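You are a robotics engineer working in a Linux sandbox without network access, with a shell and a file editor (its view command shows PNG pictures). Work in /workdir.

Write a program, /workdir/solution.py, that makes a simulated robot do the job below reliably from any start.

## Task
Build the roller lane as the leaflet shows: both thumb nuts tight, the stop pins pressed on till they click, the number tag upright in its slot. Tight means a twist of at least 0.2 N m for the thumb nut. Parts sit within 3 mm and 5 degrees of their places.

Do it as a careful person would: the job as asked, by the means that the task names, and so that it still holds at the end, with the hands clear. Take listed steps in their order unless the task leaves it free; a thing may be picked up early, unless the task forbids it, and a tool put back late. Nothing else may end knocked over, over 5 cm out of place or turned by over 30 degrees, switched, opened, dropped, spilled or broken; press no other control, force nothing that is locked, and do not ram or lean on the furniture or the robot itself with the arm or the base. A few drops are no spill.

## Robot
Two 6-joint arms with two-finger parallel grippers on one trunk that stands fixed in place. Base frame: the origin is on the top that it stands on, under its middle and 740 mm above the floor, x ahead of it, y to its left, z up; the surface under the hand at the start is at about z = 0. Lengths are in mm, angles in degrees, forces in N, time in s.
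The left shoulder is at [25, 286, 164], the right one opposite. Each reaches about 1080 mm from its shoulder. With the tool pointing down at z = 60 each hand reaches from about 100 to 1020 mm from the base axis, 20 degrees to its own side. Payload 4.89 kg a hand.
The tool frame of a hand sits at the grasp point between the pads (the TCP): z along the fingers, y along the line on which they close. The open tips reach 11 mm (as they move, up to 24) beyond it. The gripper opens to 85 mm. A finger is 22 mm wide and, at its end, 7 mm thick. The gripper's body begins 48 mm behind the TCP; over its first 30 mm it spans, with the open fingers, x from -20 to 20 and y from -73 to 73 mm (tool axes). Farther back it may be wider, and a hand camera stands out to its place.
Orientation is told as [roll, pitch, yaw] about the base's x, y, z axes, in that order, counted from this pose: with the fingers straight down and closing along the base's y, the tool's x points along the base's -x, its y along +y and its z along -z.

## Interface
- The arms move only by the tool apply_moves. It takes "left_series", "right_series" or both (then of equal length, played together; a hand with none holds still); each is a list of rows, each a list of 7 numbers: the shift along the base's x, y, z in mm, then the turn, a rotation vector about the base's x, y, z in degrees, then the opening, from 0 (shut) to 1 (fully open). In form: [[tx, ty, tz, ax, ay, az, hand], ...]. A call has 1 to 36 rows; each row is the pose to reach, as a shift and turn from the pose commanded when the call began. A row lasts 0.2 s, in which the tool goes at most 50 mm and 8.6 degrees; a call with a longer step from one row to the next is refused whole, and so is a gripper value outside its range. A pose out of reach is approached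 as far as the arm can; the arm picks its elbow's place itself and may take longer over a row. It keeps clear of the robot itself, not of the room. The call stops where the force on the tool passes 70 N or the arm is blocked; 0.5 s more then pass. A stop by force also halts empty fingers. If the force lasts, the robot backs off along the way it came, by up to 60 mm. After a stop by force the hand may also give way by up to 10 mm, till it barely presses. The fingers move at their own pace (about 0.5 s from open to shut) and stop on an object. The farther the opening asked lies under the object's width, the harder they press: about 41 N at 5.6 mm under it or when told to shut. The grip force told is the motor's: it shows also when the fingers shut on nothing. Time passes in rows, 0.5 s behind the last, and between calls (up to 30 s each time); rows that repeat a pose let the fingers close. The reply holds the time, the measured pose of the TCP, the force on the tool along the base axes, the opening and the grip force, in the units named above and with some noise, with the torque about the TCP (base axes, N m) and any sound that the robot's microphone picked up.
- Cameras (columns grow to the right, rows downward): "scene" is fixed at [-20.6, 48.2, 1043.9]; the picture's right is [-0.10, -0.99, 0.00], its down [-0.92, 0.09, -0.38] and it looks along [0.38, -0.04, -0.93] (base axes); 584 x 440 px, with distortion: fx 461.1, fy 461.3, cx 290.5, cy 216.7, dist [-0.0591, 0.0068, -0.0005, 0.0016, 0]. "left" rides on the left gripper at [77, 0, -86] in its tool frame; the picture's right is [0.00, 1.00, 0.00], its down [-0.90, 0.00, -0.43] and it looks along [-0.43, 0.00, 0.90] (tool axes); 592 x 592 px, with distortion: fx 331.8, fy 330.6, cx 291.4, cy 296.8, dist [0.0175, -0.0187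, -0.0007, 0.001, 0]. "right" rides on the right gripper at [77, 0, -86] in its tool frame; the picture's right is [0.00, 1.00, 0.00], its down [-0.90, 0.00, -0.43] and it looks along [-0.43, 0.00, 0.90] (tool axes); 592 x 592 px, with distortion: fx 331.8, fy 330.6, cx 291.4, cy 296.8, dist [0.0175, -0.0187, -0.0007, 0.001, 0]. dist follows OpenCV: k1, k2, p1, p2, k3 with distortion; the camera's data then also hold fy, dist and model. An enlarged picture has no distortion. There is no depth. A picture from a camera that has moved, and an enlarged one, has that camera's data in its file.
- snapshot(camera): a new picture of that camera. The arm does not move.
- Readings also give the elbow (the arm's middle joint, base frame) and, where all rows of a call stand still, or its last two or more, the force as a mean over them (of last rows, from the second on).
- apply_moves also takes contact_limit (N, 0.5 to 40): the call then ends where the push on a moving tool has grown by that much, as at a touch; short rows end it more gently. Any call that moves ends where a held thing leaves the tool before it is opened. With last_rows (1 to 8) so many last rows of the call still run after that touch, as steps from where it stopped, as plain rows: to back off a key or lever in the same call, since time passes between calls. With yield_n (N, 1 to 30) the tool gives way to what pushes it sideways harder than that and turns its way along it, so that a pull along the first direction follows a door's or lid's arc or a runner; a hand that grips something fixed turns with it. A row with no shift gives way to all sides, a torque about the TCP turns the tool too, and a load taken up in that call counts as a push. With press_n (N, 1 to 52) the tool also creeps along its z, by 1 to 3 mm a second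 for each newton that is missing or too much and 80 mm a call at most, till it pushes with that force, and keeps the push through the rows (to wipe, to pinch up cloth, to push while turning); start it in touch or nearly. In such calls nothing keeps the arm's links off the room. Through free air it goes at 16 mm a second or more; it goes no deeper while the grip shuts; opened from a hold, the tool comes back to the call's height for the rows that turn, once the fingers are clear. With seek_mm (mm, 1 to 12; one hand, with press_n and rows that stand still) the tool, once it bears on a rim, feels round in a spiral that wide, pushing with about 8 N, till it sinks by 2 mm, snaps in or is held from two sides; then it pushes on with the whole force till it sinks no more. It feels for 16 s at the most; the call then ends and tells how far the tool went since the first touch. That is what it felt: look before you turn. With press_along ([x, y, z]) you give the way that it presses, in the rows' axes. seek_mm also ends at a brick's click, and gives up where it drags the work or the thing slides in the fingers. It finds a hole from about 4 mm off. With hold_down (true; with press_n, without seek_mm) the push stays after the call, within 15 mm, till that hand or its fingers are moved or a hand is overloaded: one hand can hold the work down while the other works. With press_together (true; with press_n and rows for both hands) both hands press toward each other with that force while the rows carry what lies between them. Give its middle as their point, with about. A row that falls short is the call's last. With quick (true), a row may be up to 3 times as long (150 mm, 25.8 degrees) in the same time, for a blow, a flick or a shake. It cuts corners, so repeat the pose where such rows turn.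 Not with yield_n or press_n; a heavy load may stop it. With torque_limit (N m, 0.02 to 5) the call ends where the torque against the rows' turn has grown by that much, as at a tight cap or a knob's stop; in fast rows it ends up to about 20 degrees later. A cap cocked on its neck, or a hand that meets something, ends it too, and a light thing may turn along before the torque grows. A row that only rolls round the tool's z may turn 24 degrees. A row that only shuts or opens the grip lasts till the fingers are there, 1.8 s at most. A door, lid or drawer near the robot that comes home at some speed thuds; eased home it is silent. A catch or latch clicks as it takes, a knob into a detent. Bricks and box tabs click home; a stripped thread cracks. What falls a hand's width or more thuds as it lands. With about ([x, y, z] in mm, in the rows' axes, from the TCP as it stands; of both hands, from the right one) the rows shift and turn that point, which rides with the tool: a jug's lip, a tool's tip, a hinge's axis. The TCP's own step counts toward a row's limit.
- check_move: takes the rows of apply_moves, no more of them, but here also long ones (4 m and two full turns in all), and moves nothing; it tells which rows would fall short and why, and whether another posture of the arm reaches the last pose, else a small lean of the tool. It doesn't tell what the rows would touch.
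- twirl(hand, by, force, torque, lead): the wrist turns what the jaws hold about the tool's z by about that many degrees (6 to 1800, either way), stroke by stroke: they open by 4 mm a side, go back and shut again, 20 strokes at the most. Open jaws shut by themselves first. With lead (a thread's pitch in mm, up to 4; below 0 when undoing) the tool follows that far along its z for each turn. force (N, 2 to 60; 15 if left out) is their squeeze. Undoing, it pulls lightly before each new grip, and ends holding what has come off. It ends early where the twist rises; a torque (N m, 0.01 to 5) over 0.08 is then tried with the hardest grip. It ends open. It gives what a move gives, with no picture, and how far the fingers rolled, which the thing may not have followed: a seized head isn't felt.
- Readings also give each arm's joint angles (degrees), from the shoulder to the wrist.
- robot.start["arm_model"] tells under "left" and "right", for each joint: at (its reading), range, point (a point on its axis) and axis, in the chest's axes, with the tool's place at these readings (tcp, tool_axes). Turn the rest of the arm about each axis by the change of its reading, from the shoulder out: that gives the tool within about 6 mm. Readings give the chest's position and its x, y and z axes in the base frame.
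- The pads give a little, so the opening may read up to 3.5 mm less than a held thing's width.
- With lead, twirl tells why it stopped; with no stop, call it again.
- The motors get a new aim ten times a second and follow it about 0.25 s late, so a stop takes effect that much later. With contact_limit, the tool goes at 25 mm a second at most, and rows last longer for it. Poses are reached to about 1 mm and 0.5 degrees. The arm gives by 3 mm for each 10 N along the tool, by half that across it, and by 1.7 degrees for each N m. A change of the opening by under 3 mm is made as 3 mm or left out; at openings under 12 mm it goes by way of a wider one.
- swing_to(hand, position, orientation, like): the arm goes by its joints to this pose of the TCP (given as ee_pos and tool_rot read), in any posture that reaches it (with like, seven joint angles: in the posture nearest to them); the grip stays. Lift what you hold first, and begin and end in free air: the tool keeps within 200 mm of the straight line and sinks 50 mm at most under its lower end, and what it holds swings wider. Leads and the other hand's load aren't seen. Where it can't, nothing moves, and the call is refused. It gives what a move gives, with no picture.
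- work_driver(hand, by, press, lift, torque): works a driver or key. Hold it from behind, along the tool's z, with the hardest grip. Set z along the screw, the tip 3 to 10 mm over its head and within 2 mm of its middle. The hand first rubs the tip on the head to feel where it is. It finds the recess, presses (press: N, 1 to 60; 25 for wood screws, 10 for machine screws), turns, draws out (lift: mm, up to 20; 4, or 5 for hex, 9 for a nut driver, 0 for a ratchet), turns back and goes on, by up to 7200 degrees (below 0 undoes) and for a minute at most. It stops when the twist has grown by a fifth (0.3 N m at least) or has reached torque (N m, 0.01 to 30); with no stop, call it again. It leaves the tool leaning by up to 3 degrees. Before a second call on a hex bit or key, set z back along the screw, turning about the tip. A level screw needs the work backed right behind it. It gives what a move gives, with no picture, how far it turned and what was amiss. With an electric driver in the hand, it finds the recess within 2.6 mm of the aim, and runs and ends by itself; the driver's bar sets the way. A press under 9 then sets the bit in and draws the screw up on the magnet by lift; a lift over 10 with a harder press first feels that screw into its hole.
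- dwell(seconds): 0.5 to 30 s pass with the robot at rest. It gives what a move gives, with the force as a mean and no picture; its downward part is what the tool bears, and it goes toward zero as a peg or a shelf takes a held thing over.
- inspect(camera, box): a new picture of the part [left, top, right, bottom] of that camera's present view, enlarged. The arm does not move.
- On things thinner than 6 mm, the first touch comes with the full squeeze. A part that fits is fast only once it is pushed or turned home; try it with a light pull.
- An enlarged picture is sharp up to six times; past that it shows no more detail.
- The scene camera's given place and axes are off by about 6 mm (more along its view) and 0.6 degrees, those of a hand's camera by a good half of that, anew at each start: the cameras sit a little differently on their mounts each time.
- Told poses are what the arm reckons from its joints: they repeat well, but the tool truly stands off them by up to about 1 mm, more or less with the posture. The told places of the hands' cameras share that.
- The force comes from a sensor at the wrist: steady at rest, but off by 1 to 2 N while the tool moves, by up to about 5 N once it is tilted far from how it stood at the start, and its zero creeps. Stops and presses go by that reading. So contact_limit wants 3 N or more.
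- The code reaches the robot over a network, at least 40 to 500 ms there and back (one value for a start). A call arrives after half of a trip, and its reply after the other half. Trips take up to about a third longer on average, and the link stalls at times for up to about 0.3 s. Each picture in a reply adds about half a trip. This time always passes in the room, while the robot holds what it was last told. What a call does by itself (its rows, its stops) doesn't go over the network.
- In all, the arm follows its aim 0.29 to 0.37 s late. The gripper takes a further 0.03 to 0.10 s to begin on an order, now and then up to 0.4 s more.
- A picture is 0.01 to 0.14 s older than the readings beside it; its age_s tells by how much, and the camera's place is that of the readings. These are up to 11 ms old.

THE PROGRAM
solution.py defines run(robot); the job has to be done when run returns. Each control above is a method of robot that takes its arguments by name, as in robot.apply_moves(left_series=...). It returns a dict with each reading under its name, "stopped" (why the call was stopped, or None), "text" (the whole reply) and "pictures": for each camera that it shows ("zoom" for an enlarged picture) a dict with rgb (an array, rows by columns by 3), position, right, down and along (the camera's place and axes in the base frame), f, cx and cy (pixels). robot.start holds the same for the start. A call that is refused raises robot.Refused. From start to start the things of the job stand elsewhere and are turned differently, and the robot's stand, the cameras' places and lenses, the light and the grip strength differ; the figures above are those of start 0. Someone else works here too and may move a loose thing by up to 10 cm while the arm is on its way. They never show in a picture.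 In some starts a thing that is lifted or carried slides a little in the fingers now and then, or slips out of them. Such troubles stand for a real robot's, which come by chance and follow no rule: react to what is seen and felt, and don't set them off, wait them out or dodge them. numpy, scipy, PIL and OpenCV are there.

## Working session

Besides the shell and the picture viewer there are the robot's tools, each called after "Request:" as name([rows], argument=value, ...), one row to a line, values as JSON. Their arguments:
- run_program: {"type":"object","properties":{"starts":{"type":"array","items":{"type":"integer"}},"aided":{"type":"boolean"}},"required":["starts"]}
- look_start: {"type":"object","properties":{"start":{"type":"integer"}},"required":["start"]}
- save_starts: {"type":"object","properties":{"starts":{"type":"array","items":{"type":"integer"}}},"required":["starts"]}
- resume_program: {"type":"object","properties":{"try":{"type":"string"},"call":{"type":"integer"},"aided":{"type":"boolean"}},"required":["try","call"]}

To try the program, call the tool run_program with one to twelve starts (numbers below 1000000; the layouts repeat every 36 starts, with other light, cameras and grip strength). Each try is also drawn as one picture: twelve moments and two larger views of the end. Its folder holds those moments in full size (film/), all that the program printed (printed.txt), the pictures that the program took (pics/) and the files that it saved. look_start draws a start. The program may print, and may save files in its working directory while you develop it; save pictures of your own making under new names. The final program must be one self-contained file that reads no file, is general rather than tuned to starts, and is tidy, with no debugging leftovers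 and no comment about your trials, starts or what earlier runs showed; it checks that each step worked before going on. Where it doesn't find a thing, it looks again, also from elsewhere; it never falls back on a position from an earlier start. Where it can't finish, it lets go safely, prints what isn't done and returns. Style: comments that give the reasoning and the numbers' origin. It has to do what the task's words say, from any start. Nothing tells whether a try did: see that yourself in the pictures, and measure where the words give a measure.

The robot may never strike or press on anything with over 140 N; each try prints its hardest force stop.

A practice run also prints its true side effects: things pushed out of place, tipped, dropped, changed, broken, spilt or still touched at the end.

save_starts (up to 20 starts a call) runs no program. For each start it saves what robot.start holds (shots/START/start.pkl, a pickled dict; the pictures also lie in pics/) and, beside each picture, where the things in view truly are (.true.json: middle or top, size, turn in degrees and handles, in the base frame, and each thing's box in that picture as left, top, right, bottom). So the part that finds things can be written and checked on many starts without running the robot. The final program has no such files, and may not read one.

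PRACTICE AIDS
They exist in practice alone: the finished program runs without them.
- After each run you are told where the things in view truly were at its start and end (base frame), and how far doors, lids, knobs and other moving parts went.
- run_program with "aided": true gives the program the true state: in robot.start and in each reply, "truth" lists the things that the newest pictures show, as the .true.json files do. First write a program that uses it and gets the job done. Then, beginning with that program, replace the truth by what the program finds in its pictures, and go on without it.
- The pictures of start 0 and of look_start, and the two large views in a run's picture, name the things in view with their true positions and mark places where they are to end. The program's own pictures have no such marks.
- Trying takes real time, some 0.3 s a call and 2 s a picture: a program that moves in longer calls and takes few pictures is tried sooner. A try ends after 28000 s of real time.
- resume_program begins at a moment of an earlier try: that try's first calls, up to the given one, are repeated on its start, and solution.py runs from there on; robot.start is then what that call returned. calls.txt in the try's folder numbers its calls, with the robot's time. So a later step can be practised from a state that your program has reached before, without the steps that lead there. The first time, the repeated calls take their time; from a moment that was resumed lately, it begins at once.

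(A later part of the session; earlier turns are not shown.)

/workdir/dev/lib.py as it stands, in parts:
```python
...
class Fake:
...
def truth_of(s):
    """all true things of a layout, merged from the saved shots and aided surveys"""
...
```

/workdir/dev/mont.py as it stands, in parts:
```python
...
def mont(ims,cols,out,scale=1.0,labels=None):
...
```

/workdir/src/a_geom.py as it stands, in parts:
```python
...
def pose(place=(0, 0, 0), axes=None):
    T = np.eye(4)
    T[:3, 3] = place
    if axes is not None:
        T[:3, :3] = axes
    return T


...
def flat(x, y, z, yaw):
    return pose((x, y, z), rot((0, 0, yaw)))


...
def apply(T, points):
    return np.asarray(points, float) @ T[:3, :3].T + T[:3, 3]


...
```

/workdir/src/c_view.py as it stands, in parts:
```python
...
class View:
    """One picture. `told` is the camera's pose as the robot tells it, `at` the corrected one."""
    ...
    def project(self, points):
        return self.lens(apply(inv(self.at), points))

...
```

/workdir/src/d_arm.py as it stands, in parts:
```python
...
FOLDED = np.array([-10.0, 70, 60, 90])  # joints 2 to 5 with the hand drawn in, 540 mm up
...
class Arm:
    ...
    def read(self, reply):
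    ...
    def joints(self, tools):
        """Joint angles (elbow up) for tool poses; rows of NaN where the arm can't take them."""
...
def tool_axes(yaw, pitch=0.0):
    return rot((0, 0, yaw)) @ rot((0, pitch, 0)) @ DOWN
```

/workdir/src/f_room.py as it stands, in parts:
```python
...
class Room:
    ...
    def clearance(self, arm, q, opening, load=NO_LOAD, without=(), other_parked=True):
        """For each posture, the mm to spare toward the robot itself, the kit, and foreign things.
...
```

```bash
cd /workdir && cat src/f_room.py src/g_plan.py
```

```text
# ----------------------------------------------------------------------------------------------
# The room: what the arms keep clear of, and routes between postures.
# ----------------------------------------------------------------------------------------------

CELL = 5.0
GRID_X, GRID_Y = np.arange(-200, 900, CELL), np.arange(-1000, 900, CELL)
GRID = np.stack(np.meshgrid(GRID_X, GRID_Y, [0.0], indexing="ij"), -1)[:, :, 0]
LEVELS = np.r_[30:130:10, 150, 175, 200, 240, 280]  # a leaflet is 265 high
NO_LOAD = np.zeros((0, 4))


class Room:
    def __init__(self, arms):
        self.arms = arms
        self.things = []  # the kit's things that have been found
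        self.wall = 630.0  # until it is seen: no nearer than the leaflet's stand
        self.set_heights(np.full(GRID.shape[:2], LEVELS[-1]))

    def set_heights(self, heights):
        """Keep, for each level, how far each cell is from foreign things that reach that level."""
        self.heights = heights
        lower = np.r_[0, LEVELS[:-1]]
        cells = [cv2.distanceTransform((heights <= h).astype(np.uint8), cv2.DIST_L2, 5) for h in lower]
        self.clutter = np.clip(np.stack(cells, -1) - 0.5, 0, 200) * CELL

    def map_out(self, views):
        """Whatever is neither bare mat nor part of the kit is in the way."""
        def disc(mm):
            return cv2.getStructuringElement(cv2.MORPH_ELLIPSE, (round(mm / CELL),) * 2)

        def opened(mask, kernel):
            return cv2.morphologyEx(mask.astype(np.uint8), cv2.MORPH_OPEN, kernel) > 0

        mat = opened(np.max([view.lookup(("mat",), GRID)[0] for view in views], 0) > 0.6, disc(15))
        self.wall = GRID_X[mat.sum(1) > 10].max()  # the table's far edge
        table = np.zeros(mat.shape, np.uint8)
        cv2.fillConvexPoly(table, cv2.convexHull(cv2.findNonZero(mat.astype(np.uint8))), 1)
        # Just beyond the table's near and right edges there is air.
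        air = (table == 0) & (cv2.dilate(table, disc(405)) > 0) & (GRID[..., :2] < 0).any(-1)
        free = mat | air | (norm(GRID) < 75)
        for arm in self.arms:
            free |= norm(GRID[..., :2] - arm.shoulder[:2]) < 105
        for thing in self.things:
            if thing.at is not None:  # with the strip that it hides or shades
                free |= thing.covers(GRID, 6 + 0.5 * thing.shape.high[2])
        # Slim things lie low. Broad ones, and what no view shows, may be as high as a leaflet.
        taken = cv2.medianBlur((~free).astype(np.uint8), 3)
        heights = np.where(opened(taken, disc(55)), LEVELS[-1], 30 * cv2.dilate(taken, disc(15)))
        # Only leaflets reach back that far from a straight front, and they lean back by 25 degrees.
        depth = np.zeros(mat.shape)
        for i in range(1, len(depth)):
            depth[i] = (depth[i - 1] + CELL) * taken[i]
        leaflets = opened(taken, np.ones((round(175 / CELL), 1), np.uint8)) & (GRID[..., 0] > self.wall - 260)
        self.set_heights(np.where(leaflets, np.minimum(heights, depth / np.tan(np.radians(25))), heights))
        for arm in self.arms:
            self.choose_parking(arm)

    def choose_parking(self, arm):
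        """Turn the idle arm back only as far as its shoulder, 100 mm over the table, sweeps freely."""
        for bearing in range(-20, FARTHEST_BACK - 1, -5):
            q = np.r_[bearing, FOLDED, 0]
            a, b, radius = arm.links(q)[1][1]
            if self.from_clutter(np.linspace(a[0], b[0], 3)[1:]).min() < radius + 20:
                break
            arm.parked = q

    def from_clutter(self, points):
        """Distance of points from the wall and from foreign things."""
        i = np.clip(np.round((points[:, 0] - GRID_X[0]) / CELL).astype(int), 0, len(GRID_X) - 1)
        j = np.clip(np.round((points[:, 1] - GRID_Y[0]) / CELL).astype(int), 0, len(GRID_Y) - 1)
        over = np.maximum(points[:, 2:] - LEVELS, 0).astype(np.float32)
        return np.minimum(np.sqrt((self.clutter[i, j] ** 2 + over ** 2).min(1)), self.wall - points[:, 0])

    def from_things(self, points, without=()):
        """Distance of points from the table, the post's bracket and the kit."""
        best = points[:, 2].copy()
        low = np.flatnonzero(best < 200)
        solids = [(BRACKET, np.eye(4))] + [(t.shape, t.at) for t in self.things if t.at is not None and t not in without]
        for shape, T in solids:
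            local = apply(inv(T), points[low])
            near = ((local > shape.low - 65) & (local < shape.high + 65)).all(1)
            if near.any():
                best[low[near]] = np.minimum(best[low[near]], shape.distance(local[near]))
        return best

    def clearance(self, arm, q, opening, load=NO_LOAD, without=(), other_parked=True):
        """For each posture, the mm to spare toward the robot itself, the kit, and foreign things.

        The robot ends its rows up to 30 mm short of the arm's own links (42 for the wrist), 25 mm
        short of the other arm and 15 mm short of the post, so these margins are taken off."""
        tools, rods = arm.links(q)
        balls = np.vstack([hand_balls(opening), load])
        hand = np.einsum("nij,kj->nki", tools[:, :3, :3], balls[:, :3]) + tools[:, None, :3, 3]

        def beads(some):
            return (np.concatenate([np.linspace(a, b, 6, axis=1) for a, b, _ in some], 1),
                    np.repeat([r for _, _, r in some], 6))

        def spare(points, sizes, others, margin):
            return np.min([(rod_distance(points, np.reshape(a, (-1, 1, 3)), np.reshape(b, (-1, 1, 3)))
                            - sizes).min(1) - r for a, b, r in others], 0) - margin

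        other = next(a for a in self.arms if a is not arm)
        far_tool, far_rods = other.links(other.parked if other_parked else other.q)
        far_rods.append((apply(far_tool[0], (0, 0, -200)), apply(far_tool[0], (0, 0, -50)), 100))
        links, wrists, held = beads(rods[2:]), beads(rods[5:]), (hand, balls[:, 3])
        body = np.min([spare(*held, rods[:3], 30), spare(*wrists, rods[:3], 42), spare(*held, rods[4:5], 15),
                       spare(*held, POST, 15), spare(*links, POST, 25),
                       spare(*held, far_rods, 25), spare(*links, far_rods, 30)], 0)
        points, sizes = np.concatenate([hand, wrists[0]], 1), np.r_[balls[:, 3], wrists[1]]
        distances = self.from_things(points.reshape(-1, 3), without), self.from_clutter(points.reshape(-1, 3))
        return np.stack([body] + [(d.reshape(len(tools), -1) - sizes).min(1) for d in distances], -1)

    def route(self, arm, goal, opening, load=NO_LOAD, without=()):
        """Postures that lead to the goal posture through free air, or None."""
        def spare(q):
            return self.clearance(arm, q, opening, load, without, other_parked=False)

        ends = np.array([arm.q, goal])
        at_ends = spare(ends)

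        def free(way):
            for step in (12, 2):
                q = sweep([arm.q, *way], step)
                # These margins cover the corners that the arm cuts. Ends that are nearer to something
                # have to be left at once: by 1 mm more for each degree on the way.
                apart = np.abs(q[:, None] - ends).max(-1)[..., None]
                if (spare(q) < np.minimum((8, 25, 25), (at_ends - 3 + apart * (0.3, 1, 1)).min(1))).any():
                    return False
            return True

        def ways():
            yield [goal]
            tools = arm.links(ends)[0]
            for height in (40, 100, 180, 260, 340):
                top = min(tools[:, 2, 3]) + height
                lifted = arm.joints([raised(T, max(top - T[2, 3], 0)) for T in tools])
                lifted = [q for q in lifted if not np.isnan(q).any()]
                yield [*lifted, goal]
                # Turning the hand before, or after, the way across keeps a long load off the post.
                yield from ([*lifted[:1], np.r_[np.mean(ends[:, :5], 0), q[5]], *lifted[1:], goal] for q in ends)
            folded = [np.r_[q[0], FOLDED, q[5]] for q in ends]
            yield from ([folded[0], goal], [folded[1], goal], [*folded, goal])
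            random = np.random.default_rng(0)
            for _ in range(300):
                via = np.linspace(*ends, 4)[1:3] + random.normal(0, (20, 15, 20, 20, 15, 30)) - (0, 10, 10, 20, 0, 0)
                yield [*np.clip(via, JOINT_LOW, JOINT_HIGH), goal]

        return next((way for way in ways() if free(way)), None)
# ----------------------------------------------------------------------------------------------
# Choosing an arm and a grip.
# ----------------------------------------------------------------------------------------------

TILTS = (0, 10, -10, 20, -20, 30, -30, 40, -40)  # about the closing line, to reach beside the robot's own links
CRUISE = 80.0  # a carried thing's underside passes 14 mm over the studs, the highest part of the kit
# Least clearance toward the robot, the kit and foreign things. The first and last may be below
# zero, since the robot's margins are mostly smaller than allowed for and the map errs to safety.
LEAST = np.array([-15, 0, -10])


class Grip:
    """A way to hold a kind of thing; `tool` is the tool's pose in the thing's own axes."""

    def __init__(self, kind, tilt=0, spin=0, slide=0, rise=0):
        self.kind = kind
        self.width = kind.size[1 if spin else 0]
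        self.opening = self.width + kind.slack
        self.cost = abs(tilt) / 10 + abs(slide) / 30 + rise / 4 + spin / 45
        axes = tool_axes(90 + spin, tilt)
        height = max(kind.tips + rise, kind.floor + 11 * abs(np.sin(np.radians(tilt))))  # a finger is 22 mm wide
        self.tool = pose((0, slide, height) - tip_depth(self.width) * axes[:, 2], axes)

    def load(self):
        """Balls in tool axes along the held thing."""
        low, high = self.kind.shape.low, self.kind.shape.high
        radius = min((high - low)[::2]) / 2
        ys = np.linspace(low[1] + radius, high[1] - radius, int((high[1] - low[1]) / 20) + 1)
        return np.c_[apply(inv(self.tool), [(0, y, low[2] + radius) for y in ys]), np.full(len(ys), radius)]


def grips(kind, tilts=TILTS):
    every = [Grip(kind, tilt, *way) for tilt in tilts for way in [(0, 0, 0), *kind.others]]
    return sorted(every, key=lambda grip: grip.cost)


def lift_for(kind, at):
    return max(CRUISE + kind.rest - at[2, 3], 25)


@dataclass
class Plan:
    cost: float
    arm: Arm
    thing: Thing
    grip: Grip
    start: np.ndarray  # the thing's pose where it lies, turned as the grip needs it
    end: np.ndarray  # and where it is to go


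class Planner:
    def __init__(self, room):
        self.room = room
        self.barred = []  # (arm, tool pose) that the robot has turned down

    def costs(self, arm, thing, places, grip, lift=True):
        """What it costs to come down on the thing at each of these poses; infinite if the hand can't."""
        heights = np.linspace(0, lift_for(thing.kind, places[0]), 4) if lift else (0, thing.kind.entry)
        q = arm.joints([raised(P @ grip.tool, h) for P in places for h in heights]).reshape(len(places), -1, 6)
        cost = np.full(len(places), np.inf)
        reached = np.ptp(q, axis=1).max(1) < 60
        for by, T in self.barred:
            if by is arm:
                reached &= [np.hypot(*gap(P @ grip.tool, T)) > 8 for P in places]
        if reached.any():
            spare = self.room.clearance(arm, q[reached].reshape(-1, 6), grip.opening, without=[thing])
            spare = spare.reshape(-1, len(heights), 3).min(1)
            cramped = np.maximum((20, 6, 8) - spare, 0) @ (1 / 8, 1 / 2, 1 / 4) + abs(q[reached, 0, 5]) / 400
            cost[reached] = np.where((spare > LEAST).all(1), cramped, np.inf)
        return cost

    def best_turn(self, arm, thing, at, grip):
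        places = [at @ turn(z=angle) for angle in thing.kind.turns]
        cost = self.costs(arm, thing, places, grip)
        return cost.min(), places[cost.argmin()]

    def direct(self, things, target, arms, tilts=TILTS, source=None):
        """The cheapest way to take one of the things to the target in one grip, or None.

        arms: {arm: what using it costs}."""
        best = None
        for grip in grips(things[0].kind, tilts):
            for arm, extra in arms.items():
                if best and best.cost <= grip.cost + extra:
                    continue
                second, end = self.best_turn(arm, things[0], target, grip)
                for thing in things if second < np.inf else ():
                    first, start = self.best_turn(arm, thing, thing.at if source is None else source, grip)
                    cost = first + second + grip.cost + extra
                    if cost < (best.cost if best else np.inf):
                        best = Plan(cost, arm, thing, grip, start, end)
        return best

    def stroke(self, arm, nut, at):
        """The widest range of yaws (from, to) through which the upright hand can turn a nut there."""
        yaws = np.arange(-360, 361, 5)
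        grip = Grip(NUT)
        places = [flat(*at[:3, 3], yaw) for yaw in yaws]
        free = np.isfinite(self.costs(arm, nut, places, grip, lift=False))
        wrist = arm.joints([P @ grip.tool for P in places])[:, 5]
        best, begin = (0, 0), 0
        for k in range(len(yaws)):
            if not free[k] or not abs(wrist[k] - wrist[k - 1]) < 10:
                begin = k + (not free[k])
            elif yaws[k] - yaws[begin] > best[1] - best[0]:
                best = yaws[begin], yaws[k]
        return best
```

```bash
cd /workdir && cat dev/lib.py dev/t5.py dev/t6.py dev/e7.py dev/fitdims.py dev/mont.py; ls runs; cat shots/0/pics/*scene*.true.json | head -80
```

```text
import pickle,sys,time,glob,json,os
for f in sorted(glob.glob('/workdir/src/[a-y]_*.py')): exec(compile(open(f).read(),f,'exec'))
sys.path.insert(0,'/workdir/dev')
from mont import mont
class Fake:
    def __init__(s,n): s.start=pickle.load(open(f'/workdir/shots/{n}/start.pkl','rb'))
def truth_of(s):
    """all true things of a layout, merged from the saved shots and aided surveys"""
    out=[]
    def add(ts):
        for t in ts:
            if not any(o['name']==t['name'] and norm(np.array(o['centre'])-t['centre'])<6 for o in out): out.append(t)
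    for f in glob.glob(f'/workdir/shots/{s%36}/pics/*.true.json'): add(json.load(open(f))['things'])
    for f in glob.glob(f'/workdir/runs/01[2-4]_start{s}/log.pkl'):
        for p in pickle.load(open(f,'rb')): add(p['truth'] or [])
    return out
def survey_views(s,run='012'):
    rb=Fake(s%36); L,R=Arm(rb,'left'),Arm(rb,'right')
    log=pickle.load(open(f'/workdir/runs/{run}_start{s}/log.pkl','rb')); V=[]
    for p in log:
        rods=POST+L.links(p['q'][0])[1]+R.links(p['q'][1])[1]
        v=View(p,blockers=[(hand_shape(p['opening']),p['tool'])]+[rod_shape(*r) for r in rods]); v.hand=p['hand']; V.append(v)
    for h in('left','right'):
        m=mat_colour([v for v in V if v.hand==h])
        for v in V:
            if v.hand==h: v.mat=m
    return V
def paint(v):
    c=v.colours(); v.lookup('mat',np.zeros((1,1,3)))
    pal={'mat':(0,120,0),'black':(60,0,60),'white':(255,255,255),'yellow':(255,255,0),'orange':(255,140,0),'red':(255,0,0),'blue':(0,0,255)}
    im=sum(c[k][...,None]*np.array(p) for k,p in pal.items())+np.clip(1-sum(c[k] for k in pal),0,1)[...,None]*128
    return np.where(v._clear[...,None]>.5,np.clip(im,0,255),v.rgb).astype(np.uint8)
def true_room(s):
    rb=Fake(s%36); room=Room([Arm(rb,'left'),Arm(rb,'right')]); T=truth_of(s)
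    K={k.name:k for k in (READER,BRAKE,ROLLER,RAIL,NUT,BAR,PIN,TAG)}
    h=np.zeros(GRID.shape[:2]); room.wall=730
    for t in T:
        c=t['centre']; n=t['name']
        if n=='lane frame': room.frame=Thing(LANE,flat(c[0],c[1],0,t['yaw'])@shift(27.5)); room.things.append(room.frame)
        elif n=='leaflet':
            l=apply(inv(flat(c[0],c[1],0,t['yaw']+90)),GRID); h=np.where((abs(l[...,1])<215)&(l[...,0]>-101),np.minimum(280,(l[...,0]+101)*2.14),0); room.wall=c[0]+125
        elif n in K:
            k=K[n]; z={BRAKE:23.5,ROLLER:23.5,TAG:6}.get(k,0)
            room.things.append(Thing(k,flat(c[0],c[1],z,t['yaw']+(90 if k in(RAIL,TAG) else 0))))
            if k is TAG: room.things.append(Thing(HOLDER,flat(c[0],c[1],0,t['yaw']+90)))
    rs=[t for t in room.things if t.kind in(BRAKE,ROLLER)]
    if len(rs)==6: room.things.append(Thing(ROLLER_TRAY,flat(*np.mean([t.at[:2,3] for t in rs],0),0,yaw_of(rs[0].at))))
    room.set_heights(h)
    for a in room.arms: a.parked=np.r_[-165,FOLDED,0]
    return room
exec(open('/workdir/dev/lib.py').read())
ims=[]; W={}
for s in [0,1,2,3,4,5,8,9,11,18,32]:
    V=survey_views(s); T=truth_of(s); t0=time.time(); out=[]
    rb=Fake(s); room=Room([Arm(rb,'left'),Arm(rb,'right')])
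    near=np.array([300,-200.]); rad=700
    for k,name,n in ((ROLLER_TRAY,'roller holder',1),(LANE,'lane frame',1),(HOLDER,'number tag',1),(READER,0,1),(RAIL,0,2),(BAR,0,1),(NUT,0,2),(PIN,0,2)):
        f=list(itertools.islice(spot(V,k.colour,k.size,k.level,near,rad,room.things),n+1))
        tr=[t for t in T if t['name']==(name or k.name)]
        if k is ROLLER_TRAY: tr=[dict(centre=np.mean([t['centre'] for t in T if t['name'].endswith(' roller')],0))]
        ex=''
        for c in f[:n]:
            P=flat(c[1],c[2],0,c[3])
            if k is LANE:
                near=np.array(c[1:3]); rad=650
                o=[search(V,FRAME,P@turn(z=a)@shift(27.5),(12,12,0,0,0,3),(3,3,1,1,1,1)) for a in (0,180)]
                P=max(o,key=lambda a:a[1])[0]; P,qq=fit(V,FRAME,P,(5,5,0,0,0,2),(4,3,2))
                tt=flat(*tr[0]['centre'][:2],0,tr[0]['yaw'])@shift(27.5); ex='(%.2f %.2f q%.2f e%.1f %.1f)'%(o[0][1],o[1][1],qq,*gap(P,tt))
            room.things.append(Thing(k,P))
        out.append(k.name.split()[-1][:4]+' '+' '.join('%.2f/%d'%(c[0],min(norm(np.array(t['centre'][:2])-c[1:3]) for t in tr)) for c in f)+ex)
    room.map_out(V)
    print(s,' | '.join(out),room.wall,'%.1fs'%(time.time()-t0))
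    im=cv2.applyColorMap((np.sqrt(room.heights/280)*255).astype(np.uint8),cv2.COLORMAP_VIRIDIS)[...,::-1].copy()
    for t in room.things: im[t.covers(GRID)]=(255,255,255)
    ims.append(im[::-1,::-1])
mont(ims,3,'/workdir/tmp/m0.png',1.4)
exec(open('/workdir/dev/lib.py').read())
for s in eval(sys.argv[1]):
    room=true_room(s); P=Planner(room); out=[]; t0=time.time(); last=room.arms[0]
    for kind,goal in STEPS:
        G=room.frame.at@goal; c=[t for t in room.things if t.kind is kind and not t.placed]
        if not c: out.append(kind.name.split()[-1][:3]+'?'); continue
        p=P.direct(c,G,{a:0 if a is last else 1.5 for a in room.arms},(0,) if kind is NUT else TILTS)
        ex=''
        if kind is NUT: ex='[%s]'%','.join(str(int(np.ptp(P.stroke(a,c[0],G)))) for a in room.arms)
        if p:
            th=p.thing; tilt=round(angle_between(p.grip.tool[:3,2],-EZ)); last=p.arm
            out.append(p.arm.name[0].upper()+(str(tilt) if tilt else '')+('s' if p.grip.cost>tilt/10+.1 else '')+('(%.0f)'%p.cost if p.cost>7 else '')+ex)
        else:
            th=c[0]; can=lambda at:''.join(a.name[0] for a in room.arms if any(P.best_turn(a,th,at,g)[0]<1e9 for g in grips(kind)))
            out.append('!%s:%s>%s'%(kind.name.split()[-1],can(th.at),can(G))+ex)
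        th.at=G; th.placed=True
    print(s,' '.join(out).replace('[335,335]','').replace('[340,335]','').replace('[335,340]','').replace('[340,340]',''),'%.0fs'%(time.time()-t0),flush=True)
import pickle
def run(robot):
    L,R=Arm(robot,'left'),Arm(robot,'right'); room=Room([L,R])
    log=[]
    for a in (L,R):
        T=a.at.copy(); T[2,3]=440; a.go(T,opening=0)
    def to(a,q):
        way=room.route(a,q,0)
        if way is None: print('no route',a.name,a.q,q); return
        if not a.swing(way): print('short',a.name,q,a.q,a.stopped)
    SURVEY={'right':[(340,-330,90,25),(340,-400,-90,25),(330,30,90,25)],'left':[(330,430,90,25),(410,330,0,22),(330,200,-90,25),(330,-100,-90,25)]}
    for a,o in ((R,L),(L,R)):
        to(o,PARKED)
        for x,y,yaw,pitch in SURVEY[a.name]:
            Q=tool_axes(yaw,pitch); T=pose(np.array((x,y,500))-Q@a.camera[:3,3],Q); to(a,a.joints(T)[0])
            r=robot.snapshot(camera=a.name)
            p=dict(r['pictures'][a.name]); p.update(hand=a.name,tool=a.at,q=(L.q,R.q),opening=a.opening,truth=r.get('truth'),tag=f'{a.name}{x,y}'); log.append(p)
    pickle.dump(log,open('log.pkl','wb'))
import pickle,sys
exec(open('../src/a_geom.py').read()); exec(open('../src/c_view.py').read())
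from scipy.optimize import least_squares
L=pickle.load(open('../runs/005_start0/log.pkl','rb'))
D=dict(wz=40,wi=57,wo=71,x0=-140,x1=150,dx=-205,dz=31,fz=7,pitch=46,nt=5.25,nb=3.3,nz=31,px=92,py=64,pz=48,pr=1.5,sz=66,sr=2.3,qx=-158.5,qy=25,qz=60,qr=2,kx=21,ky=29,kz=11,kw=3,tx=-194,tw=4.4,ty=21)
def frame(d):
    d=type('D',(),d); s=Shape(4); s._fractions=lambda l:(np.arange(5)[:,None]+.5)/5
    xs=[(k-2.5)*d.pitch for k in range(6)]
    for g in (-1,1):
        ends=[d.x0]+[x+e for x in xs for e in (-d.nt,d.nt)]+[d.x1]
        for a,b in zip(ends[::2],ends[1::2]):
            s.rectangle(a,b,g*d.wi,g*d.wo,d.wz); s.box(a,b,g*d.wi,g*d.wo,0,d.wz)
        s.box(d.x0,d.x1,g*d.wi,g*d.wo,0,d.nz)
        for x in xs:
            for y in (d.wi,d.wo): s.line((x-2,g*y,d.nz),(x+2,g*y,d.nz))
        for k in range(5): s.line((-130+k*55,g*d.wi,d.fz),(-80+k*55,g*d.wi,d.fz))
        for x in (-d.px,d.px): s.ring((x,g*d.py,d.pz),d.pr)
        s.ring((0,g*d.py,d.sz),d.sr); s.ring((d.qx,g*d.qy,d.qz),d.qr)
        s.line((d.dx,g*d.ty,d.dz),(d.x0,g*d.ty,d.dz)) if 0 else None
        s.line((g*d.kx,-d.ky,d.kz),(g*d.kx,d.ky,d.kz)); s.line((g*(d.kx-d.kw),-d.ky+4,d.kz),(g*(d.kx-d.kw),d.ky-4,d.kz))
        for e in (-1,1): s.line((g*10,e*d.ky,d.kz),(g*20,e*d.ky,d.kz)); s.line((g*10,e*(d.ky-d.kw),d.kz),(g*17,e*(d.ky-d.kw),d.kz))
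        s.line((d.tx+g*d.tw,-20,d.dz),(d.tx+g*d.tw,20,d.dz)); s.line((d.tx-3,g*d.ty,d.dz),(d.tx+3,g*d.ty,d.dz))
    s.rectangle(d.dx,d.x0,-d.wo,d.wo,d.dz); s.box(d.dx,d.x0,-d.wo,d.wo,0,d.dz)
    s.line((d.x1,-d.wi,d.fz),(d.x1,d.wi,d.fz))
    return s
G=Shape(1)
for g in (-1,1): G.box(-16,16,g*38,g*75,-60,16)
G.box(-40,40,-80,80,-150,-45)
idx=list(range(1,16,2))+[16,17,18,19]
views=[View(L[i],blockers=[(G,pose(*L[i]['cmd']))]) for i in idx]
keys=list(D); nv=len(views)
def unpack(p): return flat(p[0],p[1],p[2],p[3]),nudge(p[4:10]),dict(zip(keys,p[11:11+len(keys)])),p[11+len(keys):].reshape(nv,6)
c=flat(250,-63,0,-88)@shift(27.5)
p=np.r_[c[0,3],c[1,3],0,-88,np.zeros(6),0,[D[k] for k in keys],np.zeros(nv*6)]
p0=p.copy()
f0=[v.focal.copy() for v in views]
# coarse mount offset by grid search on the summed edge strength
S=frame(D); best=(0,)
T=unpack(p)[0]
pre=[v.visible_edges(S,T) for v in views]
for d in itertools.product(np.arange(-8,8.1,1),np.arange(-8,8.1,1),np.arange(-2,8.1,2)):
    sc=0
    for v,(pt,px,n) in list(zip(views,pre))[::2]:
        v.at=v.told@shift(*d); e=v.edge_strength(v.project(apply(T,pt[::3]))[None],n[None,::3],2.5); sc+=(e/(e+.3)).sum()
    if sc>best[0]: best=(sc,d)
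print(best); p[4:7]=best[1]
for it,reach in enumerate((3,3,2,2,1.5,1,1,.7,.6,.6)):
    T,M,d,nu=unpack(p); S=frame(d); ms=[]
    for v,n,f in zip(views,nu,f0):
        v.at=v.told@M@nudge(n); v.focal=f*(1+p[10]/100)
        pt,px,nr,w,pm=v.match(S,T,reach)
        ids=np.array([np.argmin(norm(S.points-q)) for q in pt]); ms.append((ids,px,nr,w,pm))
    def res(p):
        T,M,d,nu=unpack(p); P=apply(T,frame(d).points); out=[]
        for v,n,f,(ids,px,nr,w,pm) in zip(views,nu,f0,ms):
            v.focal=f*(1+p[10]/100)
            r=((v.lens(apply(inv(v.told@M@nudge(n)),P[ids]))-px)*nr).sum(1)/pm/(reach/4)
            out.append(np.sqrt(w)*np.sign(r)*np.sqrt(np.log1p(r*r)))
        dp=(p-p0)[11:11+len(keys)]/(0.3 if it<2 else 3)
        return np.concatenate(out+[(nu/[.15,.15,.15,.02,.02,.02]).ravel(),dp,[(d['x1']-d['dx']-355)*30,(d['wo']-71)*30,(d['sz']-66)*30,p[2]/3,p[10]/.3]])
    r=least_squares(res,p,max_nfev=4); p=r.x; print(it,r.cost,p[:11].round(2))
T,M,d,nu=unpack(p); print({k:round(float(v),2) for k,v in d.items()}); print(nu.round(2))
pickle.dump((T,M,d,nu,idx),open('dims.pkl','wb'))
from mont import mont
ims=[]
for v,n in list(zip(views,nu))[3:]:
    v.at=v.told@M@nudge(n); im=v.rgb.copy()
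    for q in v.visible_edges(frame(d),T)[1]: im[int(round(q[1])),int(round(q[0]))]=(255,0,0)
    ims.append(im)
mont(ims[5:],2,'../tmp/m0.png')
import cv2,numpy as np,pickle,sys
def mont(ims,cols,out,scale=1.0,labels=None):
    H=max(i.shape[0] for i in ims);W=max(i.shape[1] for i in ims)
    t=[]
    for k,i in enumerate(ims):
        b=np.zeros((H,W,3),np.uint8); b[:i.shape[0],:i.shape[1]]=i if i.ndim==3 else i[...,None]
        if scale!=1: b=cv2.resize(b,None,fx=scale,fy=scale,interpolation=cv2.INTER_AREA)
        if labels is not None: cv2.putText(b,str(labels[k]),(4,18),0,0.6,(255,255,0),1,cv2.LINE_AA)
        t.append(b)
    while len(t)%cols: t.append(t[0]*0)
    cv2.imwrite(out,np.vstack([np.hstack(t[r:r+cols]) for r in range(0,len(t),cols)])[...,::-1])
if __name__=='__main__':
    L=pickle.load(open(sys.argv[1],'rb')); idx=eval(sys.argv[2]); cols=int(sys.argv[3])
    mont([L[i]['rgb'] for i in idx],cols,'/workdir/tmp/m0.png',float(sys.argv[4]) if len(sys.argv)>4 else 1,[f"{i} {L[i].get('tag','')}" for i in idx])
003_start0
004_start0
005_start0
006_start0
007_start0
008_start0
009_start0
009_start1
010_start0
010_start7
011_start7
012_start0
012_start1
012_start11
012_start16
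012_start18
012_start2
012_start3
012_start32
012_start4
012_start5
012_start8
012_start9
013_start7
{"time_s": 0.0, "things": [{"name": "lane frame", "centre": [250.0, -63.0, 33.0], "size": [355.0, 142.0, 66.0], "yaw": -88.0, "tilt": 0, "foot_top_z": [0.0, 66.0], "box": [245, 229, 409, 314]}, {"name": "tag reader", "centre": [83.0, 128.0, 8.0], "size": [34.0, 50.0, 15.0], "yaw": -38.0, "tilt": 0, "foot_top_z": [0.0, 15.0], "box": [235, 341, 263, 367]}, {"name": "lane roller", "centre": [245.0, -309.0, 24.0], "size": [22.0, 138.0, 22.0], "yaw": -63.0, "tilt": 15, "foot_top_z": [10.0, 37.0], "box": [411, 238, 450, 287]}, {"name": "brake roller", "centre": [320.0, -459.0, 24.0], "size": [22.0, 138.0, 22.0], "yaw": -63.0, "tilt": 15, "foot_top_z": [10.0, 37.0], "box": [465, 203, 494, 245]}, {"name": "lane roller", "centre": [264.0, -346.0, 24.0], "size": [22.0, 138.0, 22.0], "yaw": -63.0, "tilt": 15, "foot_top_z": [10.0, 37.0], "box": [425, 229, 463, 277]}, {"name": "lane roller", "centre": [283.0, -384.0, 24.0], "size": [22.0, 138.0, 22.0], "yaw": -63.0, "tilt": 15, "foot_top_z": [10.0, 37.0], "box": [438, 220, 478, 268]}, {"name": "lane roller", "centre": [301.0, -421.0, 24.0], "size": [22.0, 138.0, 22.0], "yaw": -63.0, "tilt": 15, "foot_top_z": [10.0, 37.0], "box": [452, 212, 491, 258]}, {"name": "lane roller", "centre": [339.0, -496.0, 24.0], "size": [22.0, 138.0, 22.0], "yaw": -63.0, "tilt": 15, "foot_top_z": [10.0, 37.0], "box": [478, 195, 497, 221]}, {"name": "guide rail", "centre": [376.0, 35.0, 7.0], "size": [260.0, 14.0, 14.0], "yaw": -90.0, "tilt": 0, "foot_top_z": [0.0, 14.0], "box": [225, 218, 331, 236]}, {"name": "guide rail", "centre": [411.0, -3.0, 7.0], "size": [260.0, 14.0, 14.0], "yaw": -90.0, "tilt": 0, "foot_top_z": [0.0, 14.0], "box": [239, 203, 345, 221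]}, {"name": "stop bar", "centre": [454.0, 244.0, 6.0], "size": [22.0, 100.0, 12.0], "yaw": -116.0, "tilt": 0, "foot_top_z": [0.0, 12.0], "box": [179, 187, 205, 226]}, {"name": "number tag", "centre": [267.0, 175.0, 24.0], "size": [40.0, 4.0, 36.0], "yaw": -2.0, "tilt": 0, "foot_top_z": [6.0, 42.0], "box": [220, 264, 223, 284]}, {"name": "thumb nut", "centre": [407.0, 333.0, 9.0], "size": [26.0, 26.0, 17.0], "yaw": -124.0, "tilt": 0, "foot_top_z": [0.0, 17.0], "box": [150, 221, 162, 232]}, {"name": "stop pin", "centre": [232.0, 303.0, 11.0], "size": [16.0, 16.0, 22.0], "yaw": 123.0, "tilt": 0, "foot_top_z": [0.0, 22.0], "box": [164, 291, 173, 301]}, {"name": "thumb nut", "centre": [341.0, 269.0, 9.0], "size": [26.0, 26.0, 17.0], "yaw": 39.0, "tilt": 0, "foot_top_z": [0.0, 17.0], "box": [176, 244, 189, 256]}, {"name": "stop pin", "centre": [334.0, 167.0, 11.0], "size": [16.0, 16.0, 22.0], "yaw": 50.0, "tilt": 0, "foot_top_z": [0.0, 22.0], "box": [221, 244, 228, 252]}]}
```

View /workdir/start0/pics/000_scene.png

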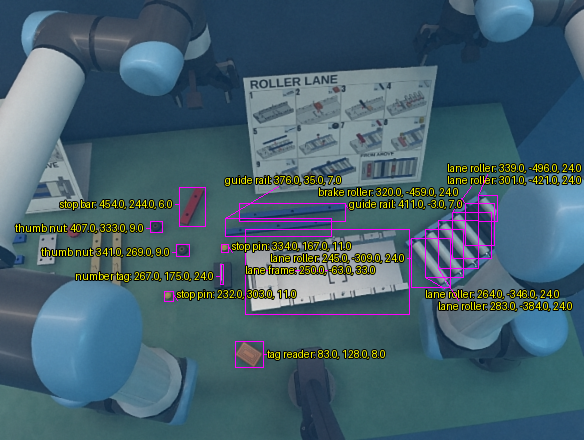

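```bash
cd /workdir && ls runs/003_start0 runs/003_start0/pics runs/004_start0 runs/004_start0/pics tmp pics | head -100; cat dev/e1.py
```

```text
pics:

runs/003_start0:
calls.txt
film
film.png
pics
printed.txt
solution.py

runs/003_start0/pics:
000_left.json
000_left.png
000_right.json
000_right.png
000_scene.json
000_scene.png
001_zoom.json
001_zoom.png
002_zoom.json
002_zoom.png
003_zoom.json
003_zoom.png
004_zoom.json
004_zoom.png
005_zoom.json
005_zoom.png
006_zoom.json
006_zoom.png
007_zoom.json
007_zoom.png
008_zoom.json
008_zoom.png

runs/004_start0:
calls.txt
film
film.png
pics
printed.txt
solution.py

runs/004_start0/pics:
000_left.json
000_left.png
000_right.json
000_right.png
000_scene.json
000_scene.png
005_left.json
005_left.png
009_left.json
009_left.png
010_zoom.json
010_zoom.png
013_left.json
013_left.png

tmp:
a.txt
b.txt
m0.png
m1.png
m2.png
def run(robot):
    x=X(robot); h='left'
    x.go('right',[500,-600,320])
    x.go(h,[400,100,330])
    for yaw,pitch,roll,d in ((0,25.5,0,330),(60,25.5,0,330),(-90,25.5,0,330),(-90,0,0,330),(-45,0,0,300),(0,0,0,300),(90,0,0,300),(45,0,0,300)):
        x.cam(h,[250,-63,30],d,yaw,pitch,roll)
        x.pic(h,1,'frame'); x.pic(h,1.5,'frame')
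    x.cam(h,[250,-63,30],300,0)
    for y in (70,-20,-110,-190):
        x.cam(h,[250,y,30],220,0); x.pic(h,2,'fz',(296,250))
    for t,n in (((341,269,9),'nut'),((407,333,9),'nut'),((334,167,11),'pin'),((267,175,24),'tag'),((454,244,6),'bar'),((376,35,7),'rail')):
        x.cam(h,t,260,0); 
        x.cam(h,t,210,0); x.pic(h,{'bar':3,'rail':1.3,'tag':4}.get(n,6),n)
        x.cam(h,t,230,-30,-10); x.pic(h,{'bar':3,'rail':1.3,'tag':4}.get(n,6),n)
    x.go(h,[400,300,300],TR(0))
    h='right'
    x.go(h,[450,-400,300])
    x.cam(h,[300,-400,24],300,0); x.pic(h,1.4,'tray')
    x.cam(h,[300,-400,24],300,-60,0); x.pic(h,1.4,'tray'); x.pic(h,4,'tray')
    x.save()
```

```bash
cd /workdir && python3 -c "
import cv2,sys
sys.path.insert(0,'dev')
from mont import mont
ims=[cv2.imread(f'runs/003_start0/pics/00{k}_zoom.png')[...,::-1] for k in range(1,9)]
print([i.shape for i in ims])
mont(ims,4,'tmp/m0.png',0.6,list(range(1,9)))
"
```

```text
[(443, 584, 3), (443, 584, 3), (443, 584, 3), (443, 584, 3), (443, 584, 3), (443, 584, 3), (443, 584, 3), (443, 584, 3)]
```

View /workdir/runs/004_start0/pics/010_zoom.png

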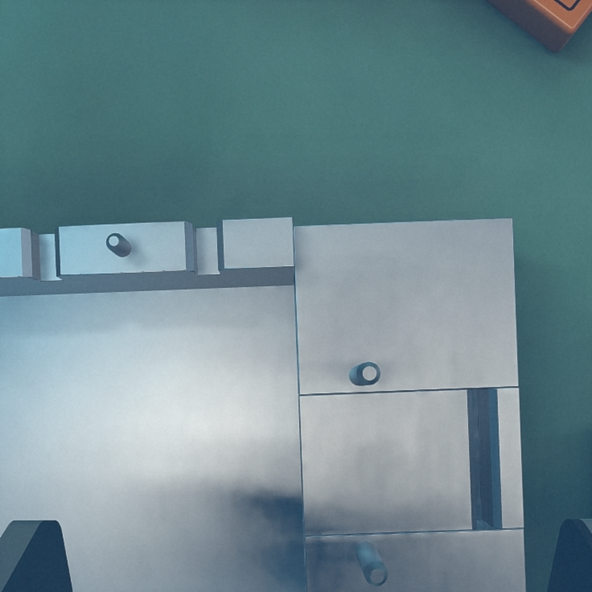

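View /workdir/tmp/m0.png

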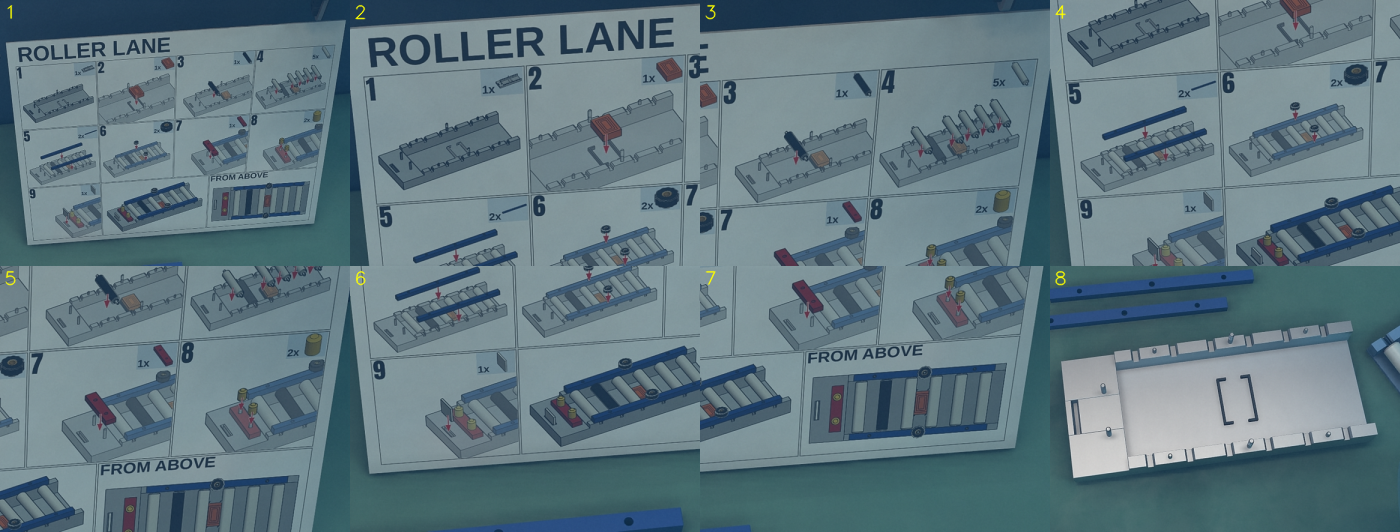

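```bash
cd /workdir && cat > dev/t10.py <<'E'
exec(open('/workdir/dev/lib.py').read())
ims=[];lab=[]
for s in range(36):
    rb=Fake(s); T=truth_of(s); lf=[t for t in T if t['name']=='leaflet']
    best=None
    for cam in('scene','left','right'):
        v=View(rb.start['pictures'][cam])
        if not lf: continue
        c=lf[0]['centre']; P=flat(c[0],c[1],0,lf[0]['yaw']+90)
        # leaning plane
        u,w=np.meshgrid(np.linspace(-10,-200,260),np.linspace(125,0,170))
        pts=np.stack([-101+w/2.14,u,w],-1)
        if cam!='scene': continue
        px=v.project(apply(P,pts)).astype(np.float32)
        best=cv2.remap(v.rgb,px,None,cv2.INTER_CUBIC)
    if best is not None: ims.append(best); lab.append(s)
mont(ims,6,'/workdir/tmp/m1.png',0.9,lab)
E
python3 dev/t10.py
```

```text
(no output)
```

View /workdir/tmp/m1.png

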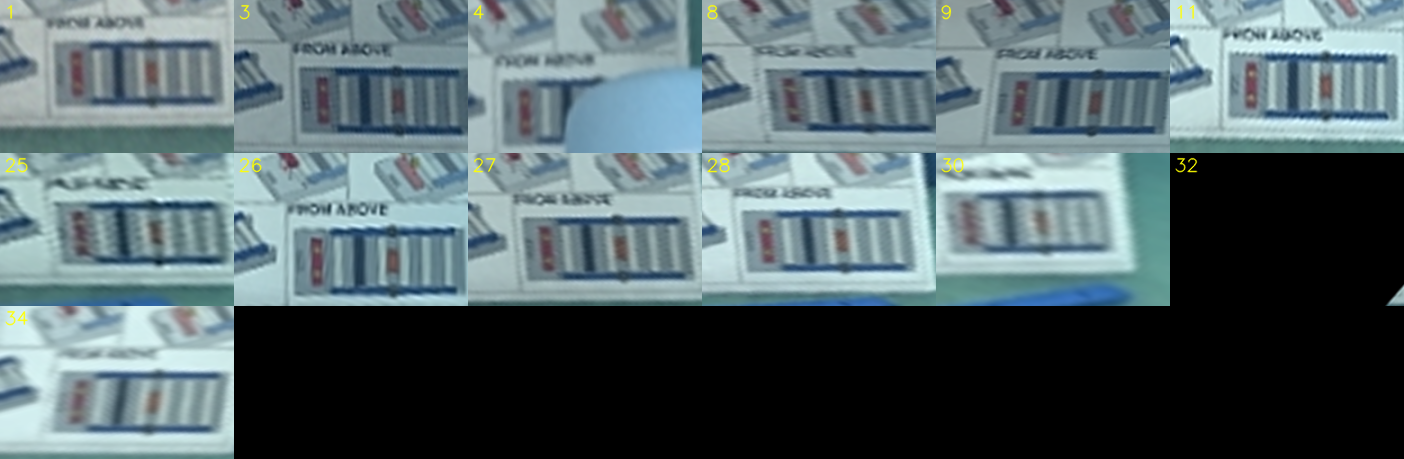

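```bash
cd /workdir && cat > dev/t11.py <<'E'
exec(open('/workdir/dev/lib.py').read())
rb=Fake(0); L,R=Arm(rb,'left'),Arm(rb,'right'); room=Room([L,R])
def q_of(a,x,y,yaw,pitch,z=500):
    Q=tool_axes(yaw,pitch); return a.joints(pose(np.array((x,y,z))-Q@a.camera[:3,3],Q))[0]
R.q=np.r_[-60,FOLDED,0]; L.q=np.r_[-20,FOLDED,0]
for a,vs in ((L,[(330,430,90,25),(350,300,90,25),(400,330,90,25),(380,250,90,25),(410,330,0,22),(330,200,-90,25),(330,-100,-90,25),(300,330,180,22),(300,100,180,22),(450,100,0,22)]),(R,[(340,-330,90,25),(340,-400,-90,25),(330,30,90,25),(330,-40,90,25),(410,-330,0,22),(300,-330,180,22)])):
    for v in vs:
        q=q_of(a,*v); print(a.name,v,q.round(),None if np.isnan(q).any() else room.clearance(a,q[None],0,other_parked=False).round())
for s in range(36):
    print(s,[(t['name'],t['centre'],t['size']) for t in truth_of(s) if t['centre'][2]+t['size'][2]/2>80 and t['name']!='leaflet' and t['centre'][1]<560 and t['centre'][0]<450],Arm(Fake(s),'left').q[0].round(),Arm(Fake(s),'right').q[0].round())
E
python3 dev/t11.py
```

```text
left (330, 430, 90, 25) [-54. -27. 102.  54.  76.  33.] [[ 68. 364.  84.]]
left (350, 300, 90, 25) [-30. -31. 106.  62.  69.  57.] [[ 68. 364.  84.]]
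left (400, 330, 90, 25) [-30. -23. 102.  66.  69.  57.] [[ 68. 364.  84.]]
left (380, 250, 90, 25) [-18. -26. 105.  70.  66.  70.] [[ 68. 364.  84.]]
left (410, 330, 0, 22) [-5. -1. 82. 59. 92. -5.] [[ 69. 366.  42.]]
left (330, 200, -90, 25) [ 35.  -8.  91.  68. 110. -52.] [[ 45. 364.  84.]]
left (330, -100, -90, 25) [ 57.  33.  39.  50. 103. -31.] [[ 51. 364.  84.]]
left (300, 330, 180, 22) [-31. -61. 118.  76.  79. 151.] [[ 54. 366.  86.]]
left (300, 100, 180, 22) [  47.  -25.  109.  100.  106. -135.] [[ 65. 366.  86.]]
left (450, 100, 0, 22) [19. 16. 62. 57. 83. 18.] [[ 68. 366.   2.]]
right (340, -330, 90, 25) [ 17. -21. 102.  73. 114. -71.] [[ 45. 365.  85.]]
right (340, -400, -90, 25) [-49. -28. 103.  55.  74.  39.] [[ 68. 365.  85.]]
right (330, 30, 90, 25) [ 53.  21.  56.  57. 105. -34.] [[ 54. 365.  85.]]
right (330, -40, 90, 25) [ 49.  12.  69.  61. 106. -38.] [[ 52. 365.  85.]]
right (410, -330, 0, 22) [-5. -1. 82. 59. 92. -5.] [[ 69. 367.  41.]]
right (300, -330, 180, 22) [-31. -61. 118.  76.  79. 151.] [[ 57. 367.  87.]]
0 [] 14.0 -6.0
1 [] 13.0 -13.0
2 [] 35.0 -37.0
3 [] -15.0 22.0
4 [] 31.0 -97.0
5 [] 32.0 -44.0
6 [] 4.0 7.0
7 [] -14.0 15.0
8 [] -22.0 17.0
9 [] 13.0 9.0
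10 [] 13.0 -3.0
11 [] -7.0 15.0
12 [] -7.0 17.0
13 [] 13.0 -1.0
14 [] 19.0 2.0
15 [] 20.0 -12.0
16 [] 16.0 -3.0
17 [] 18.0 0.0
18 [] -2.0 11.0
19 [] 14.0 0.0
20 [] 17.0 -8.0
21 [] 26.0 -19.0
22 [] 14.0 10.0
23 [] 17.0 -23.0
24 [] -8.0 13.0
25 [] 13.0 -5.0
26 [] -5.0 12.0
27 [] 5.0 10.0
28 [] 13.0 -4.0
29 [] 13.0 -3.0
30 [] 28.0 -16.0
31 [] 10.0 8.0
32 [] 41.0 -73.0
33 [] 16.0 -4.0
34 [] 28.0 -26.0
35 [] -13.0 26.0
```

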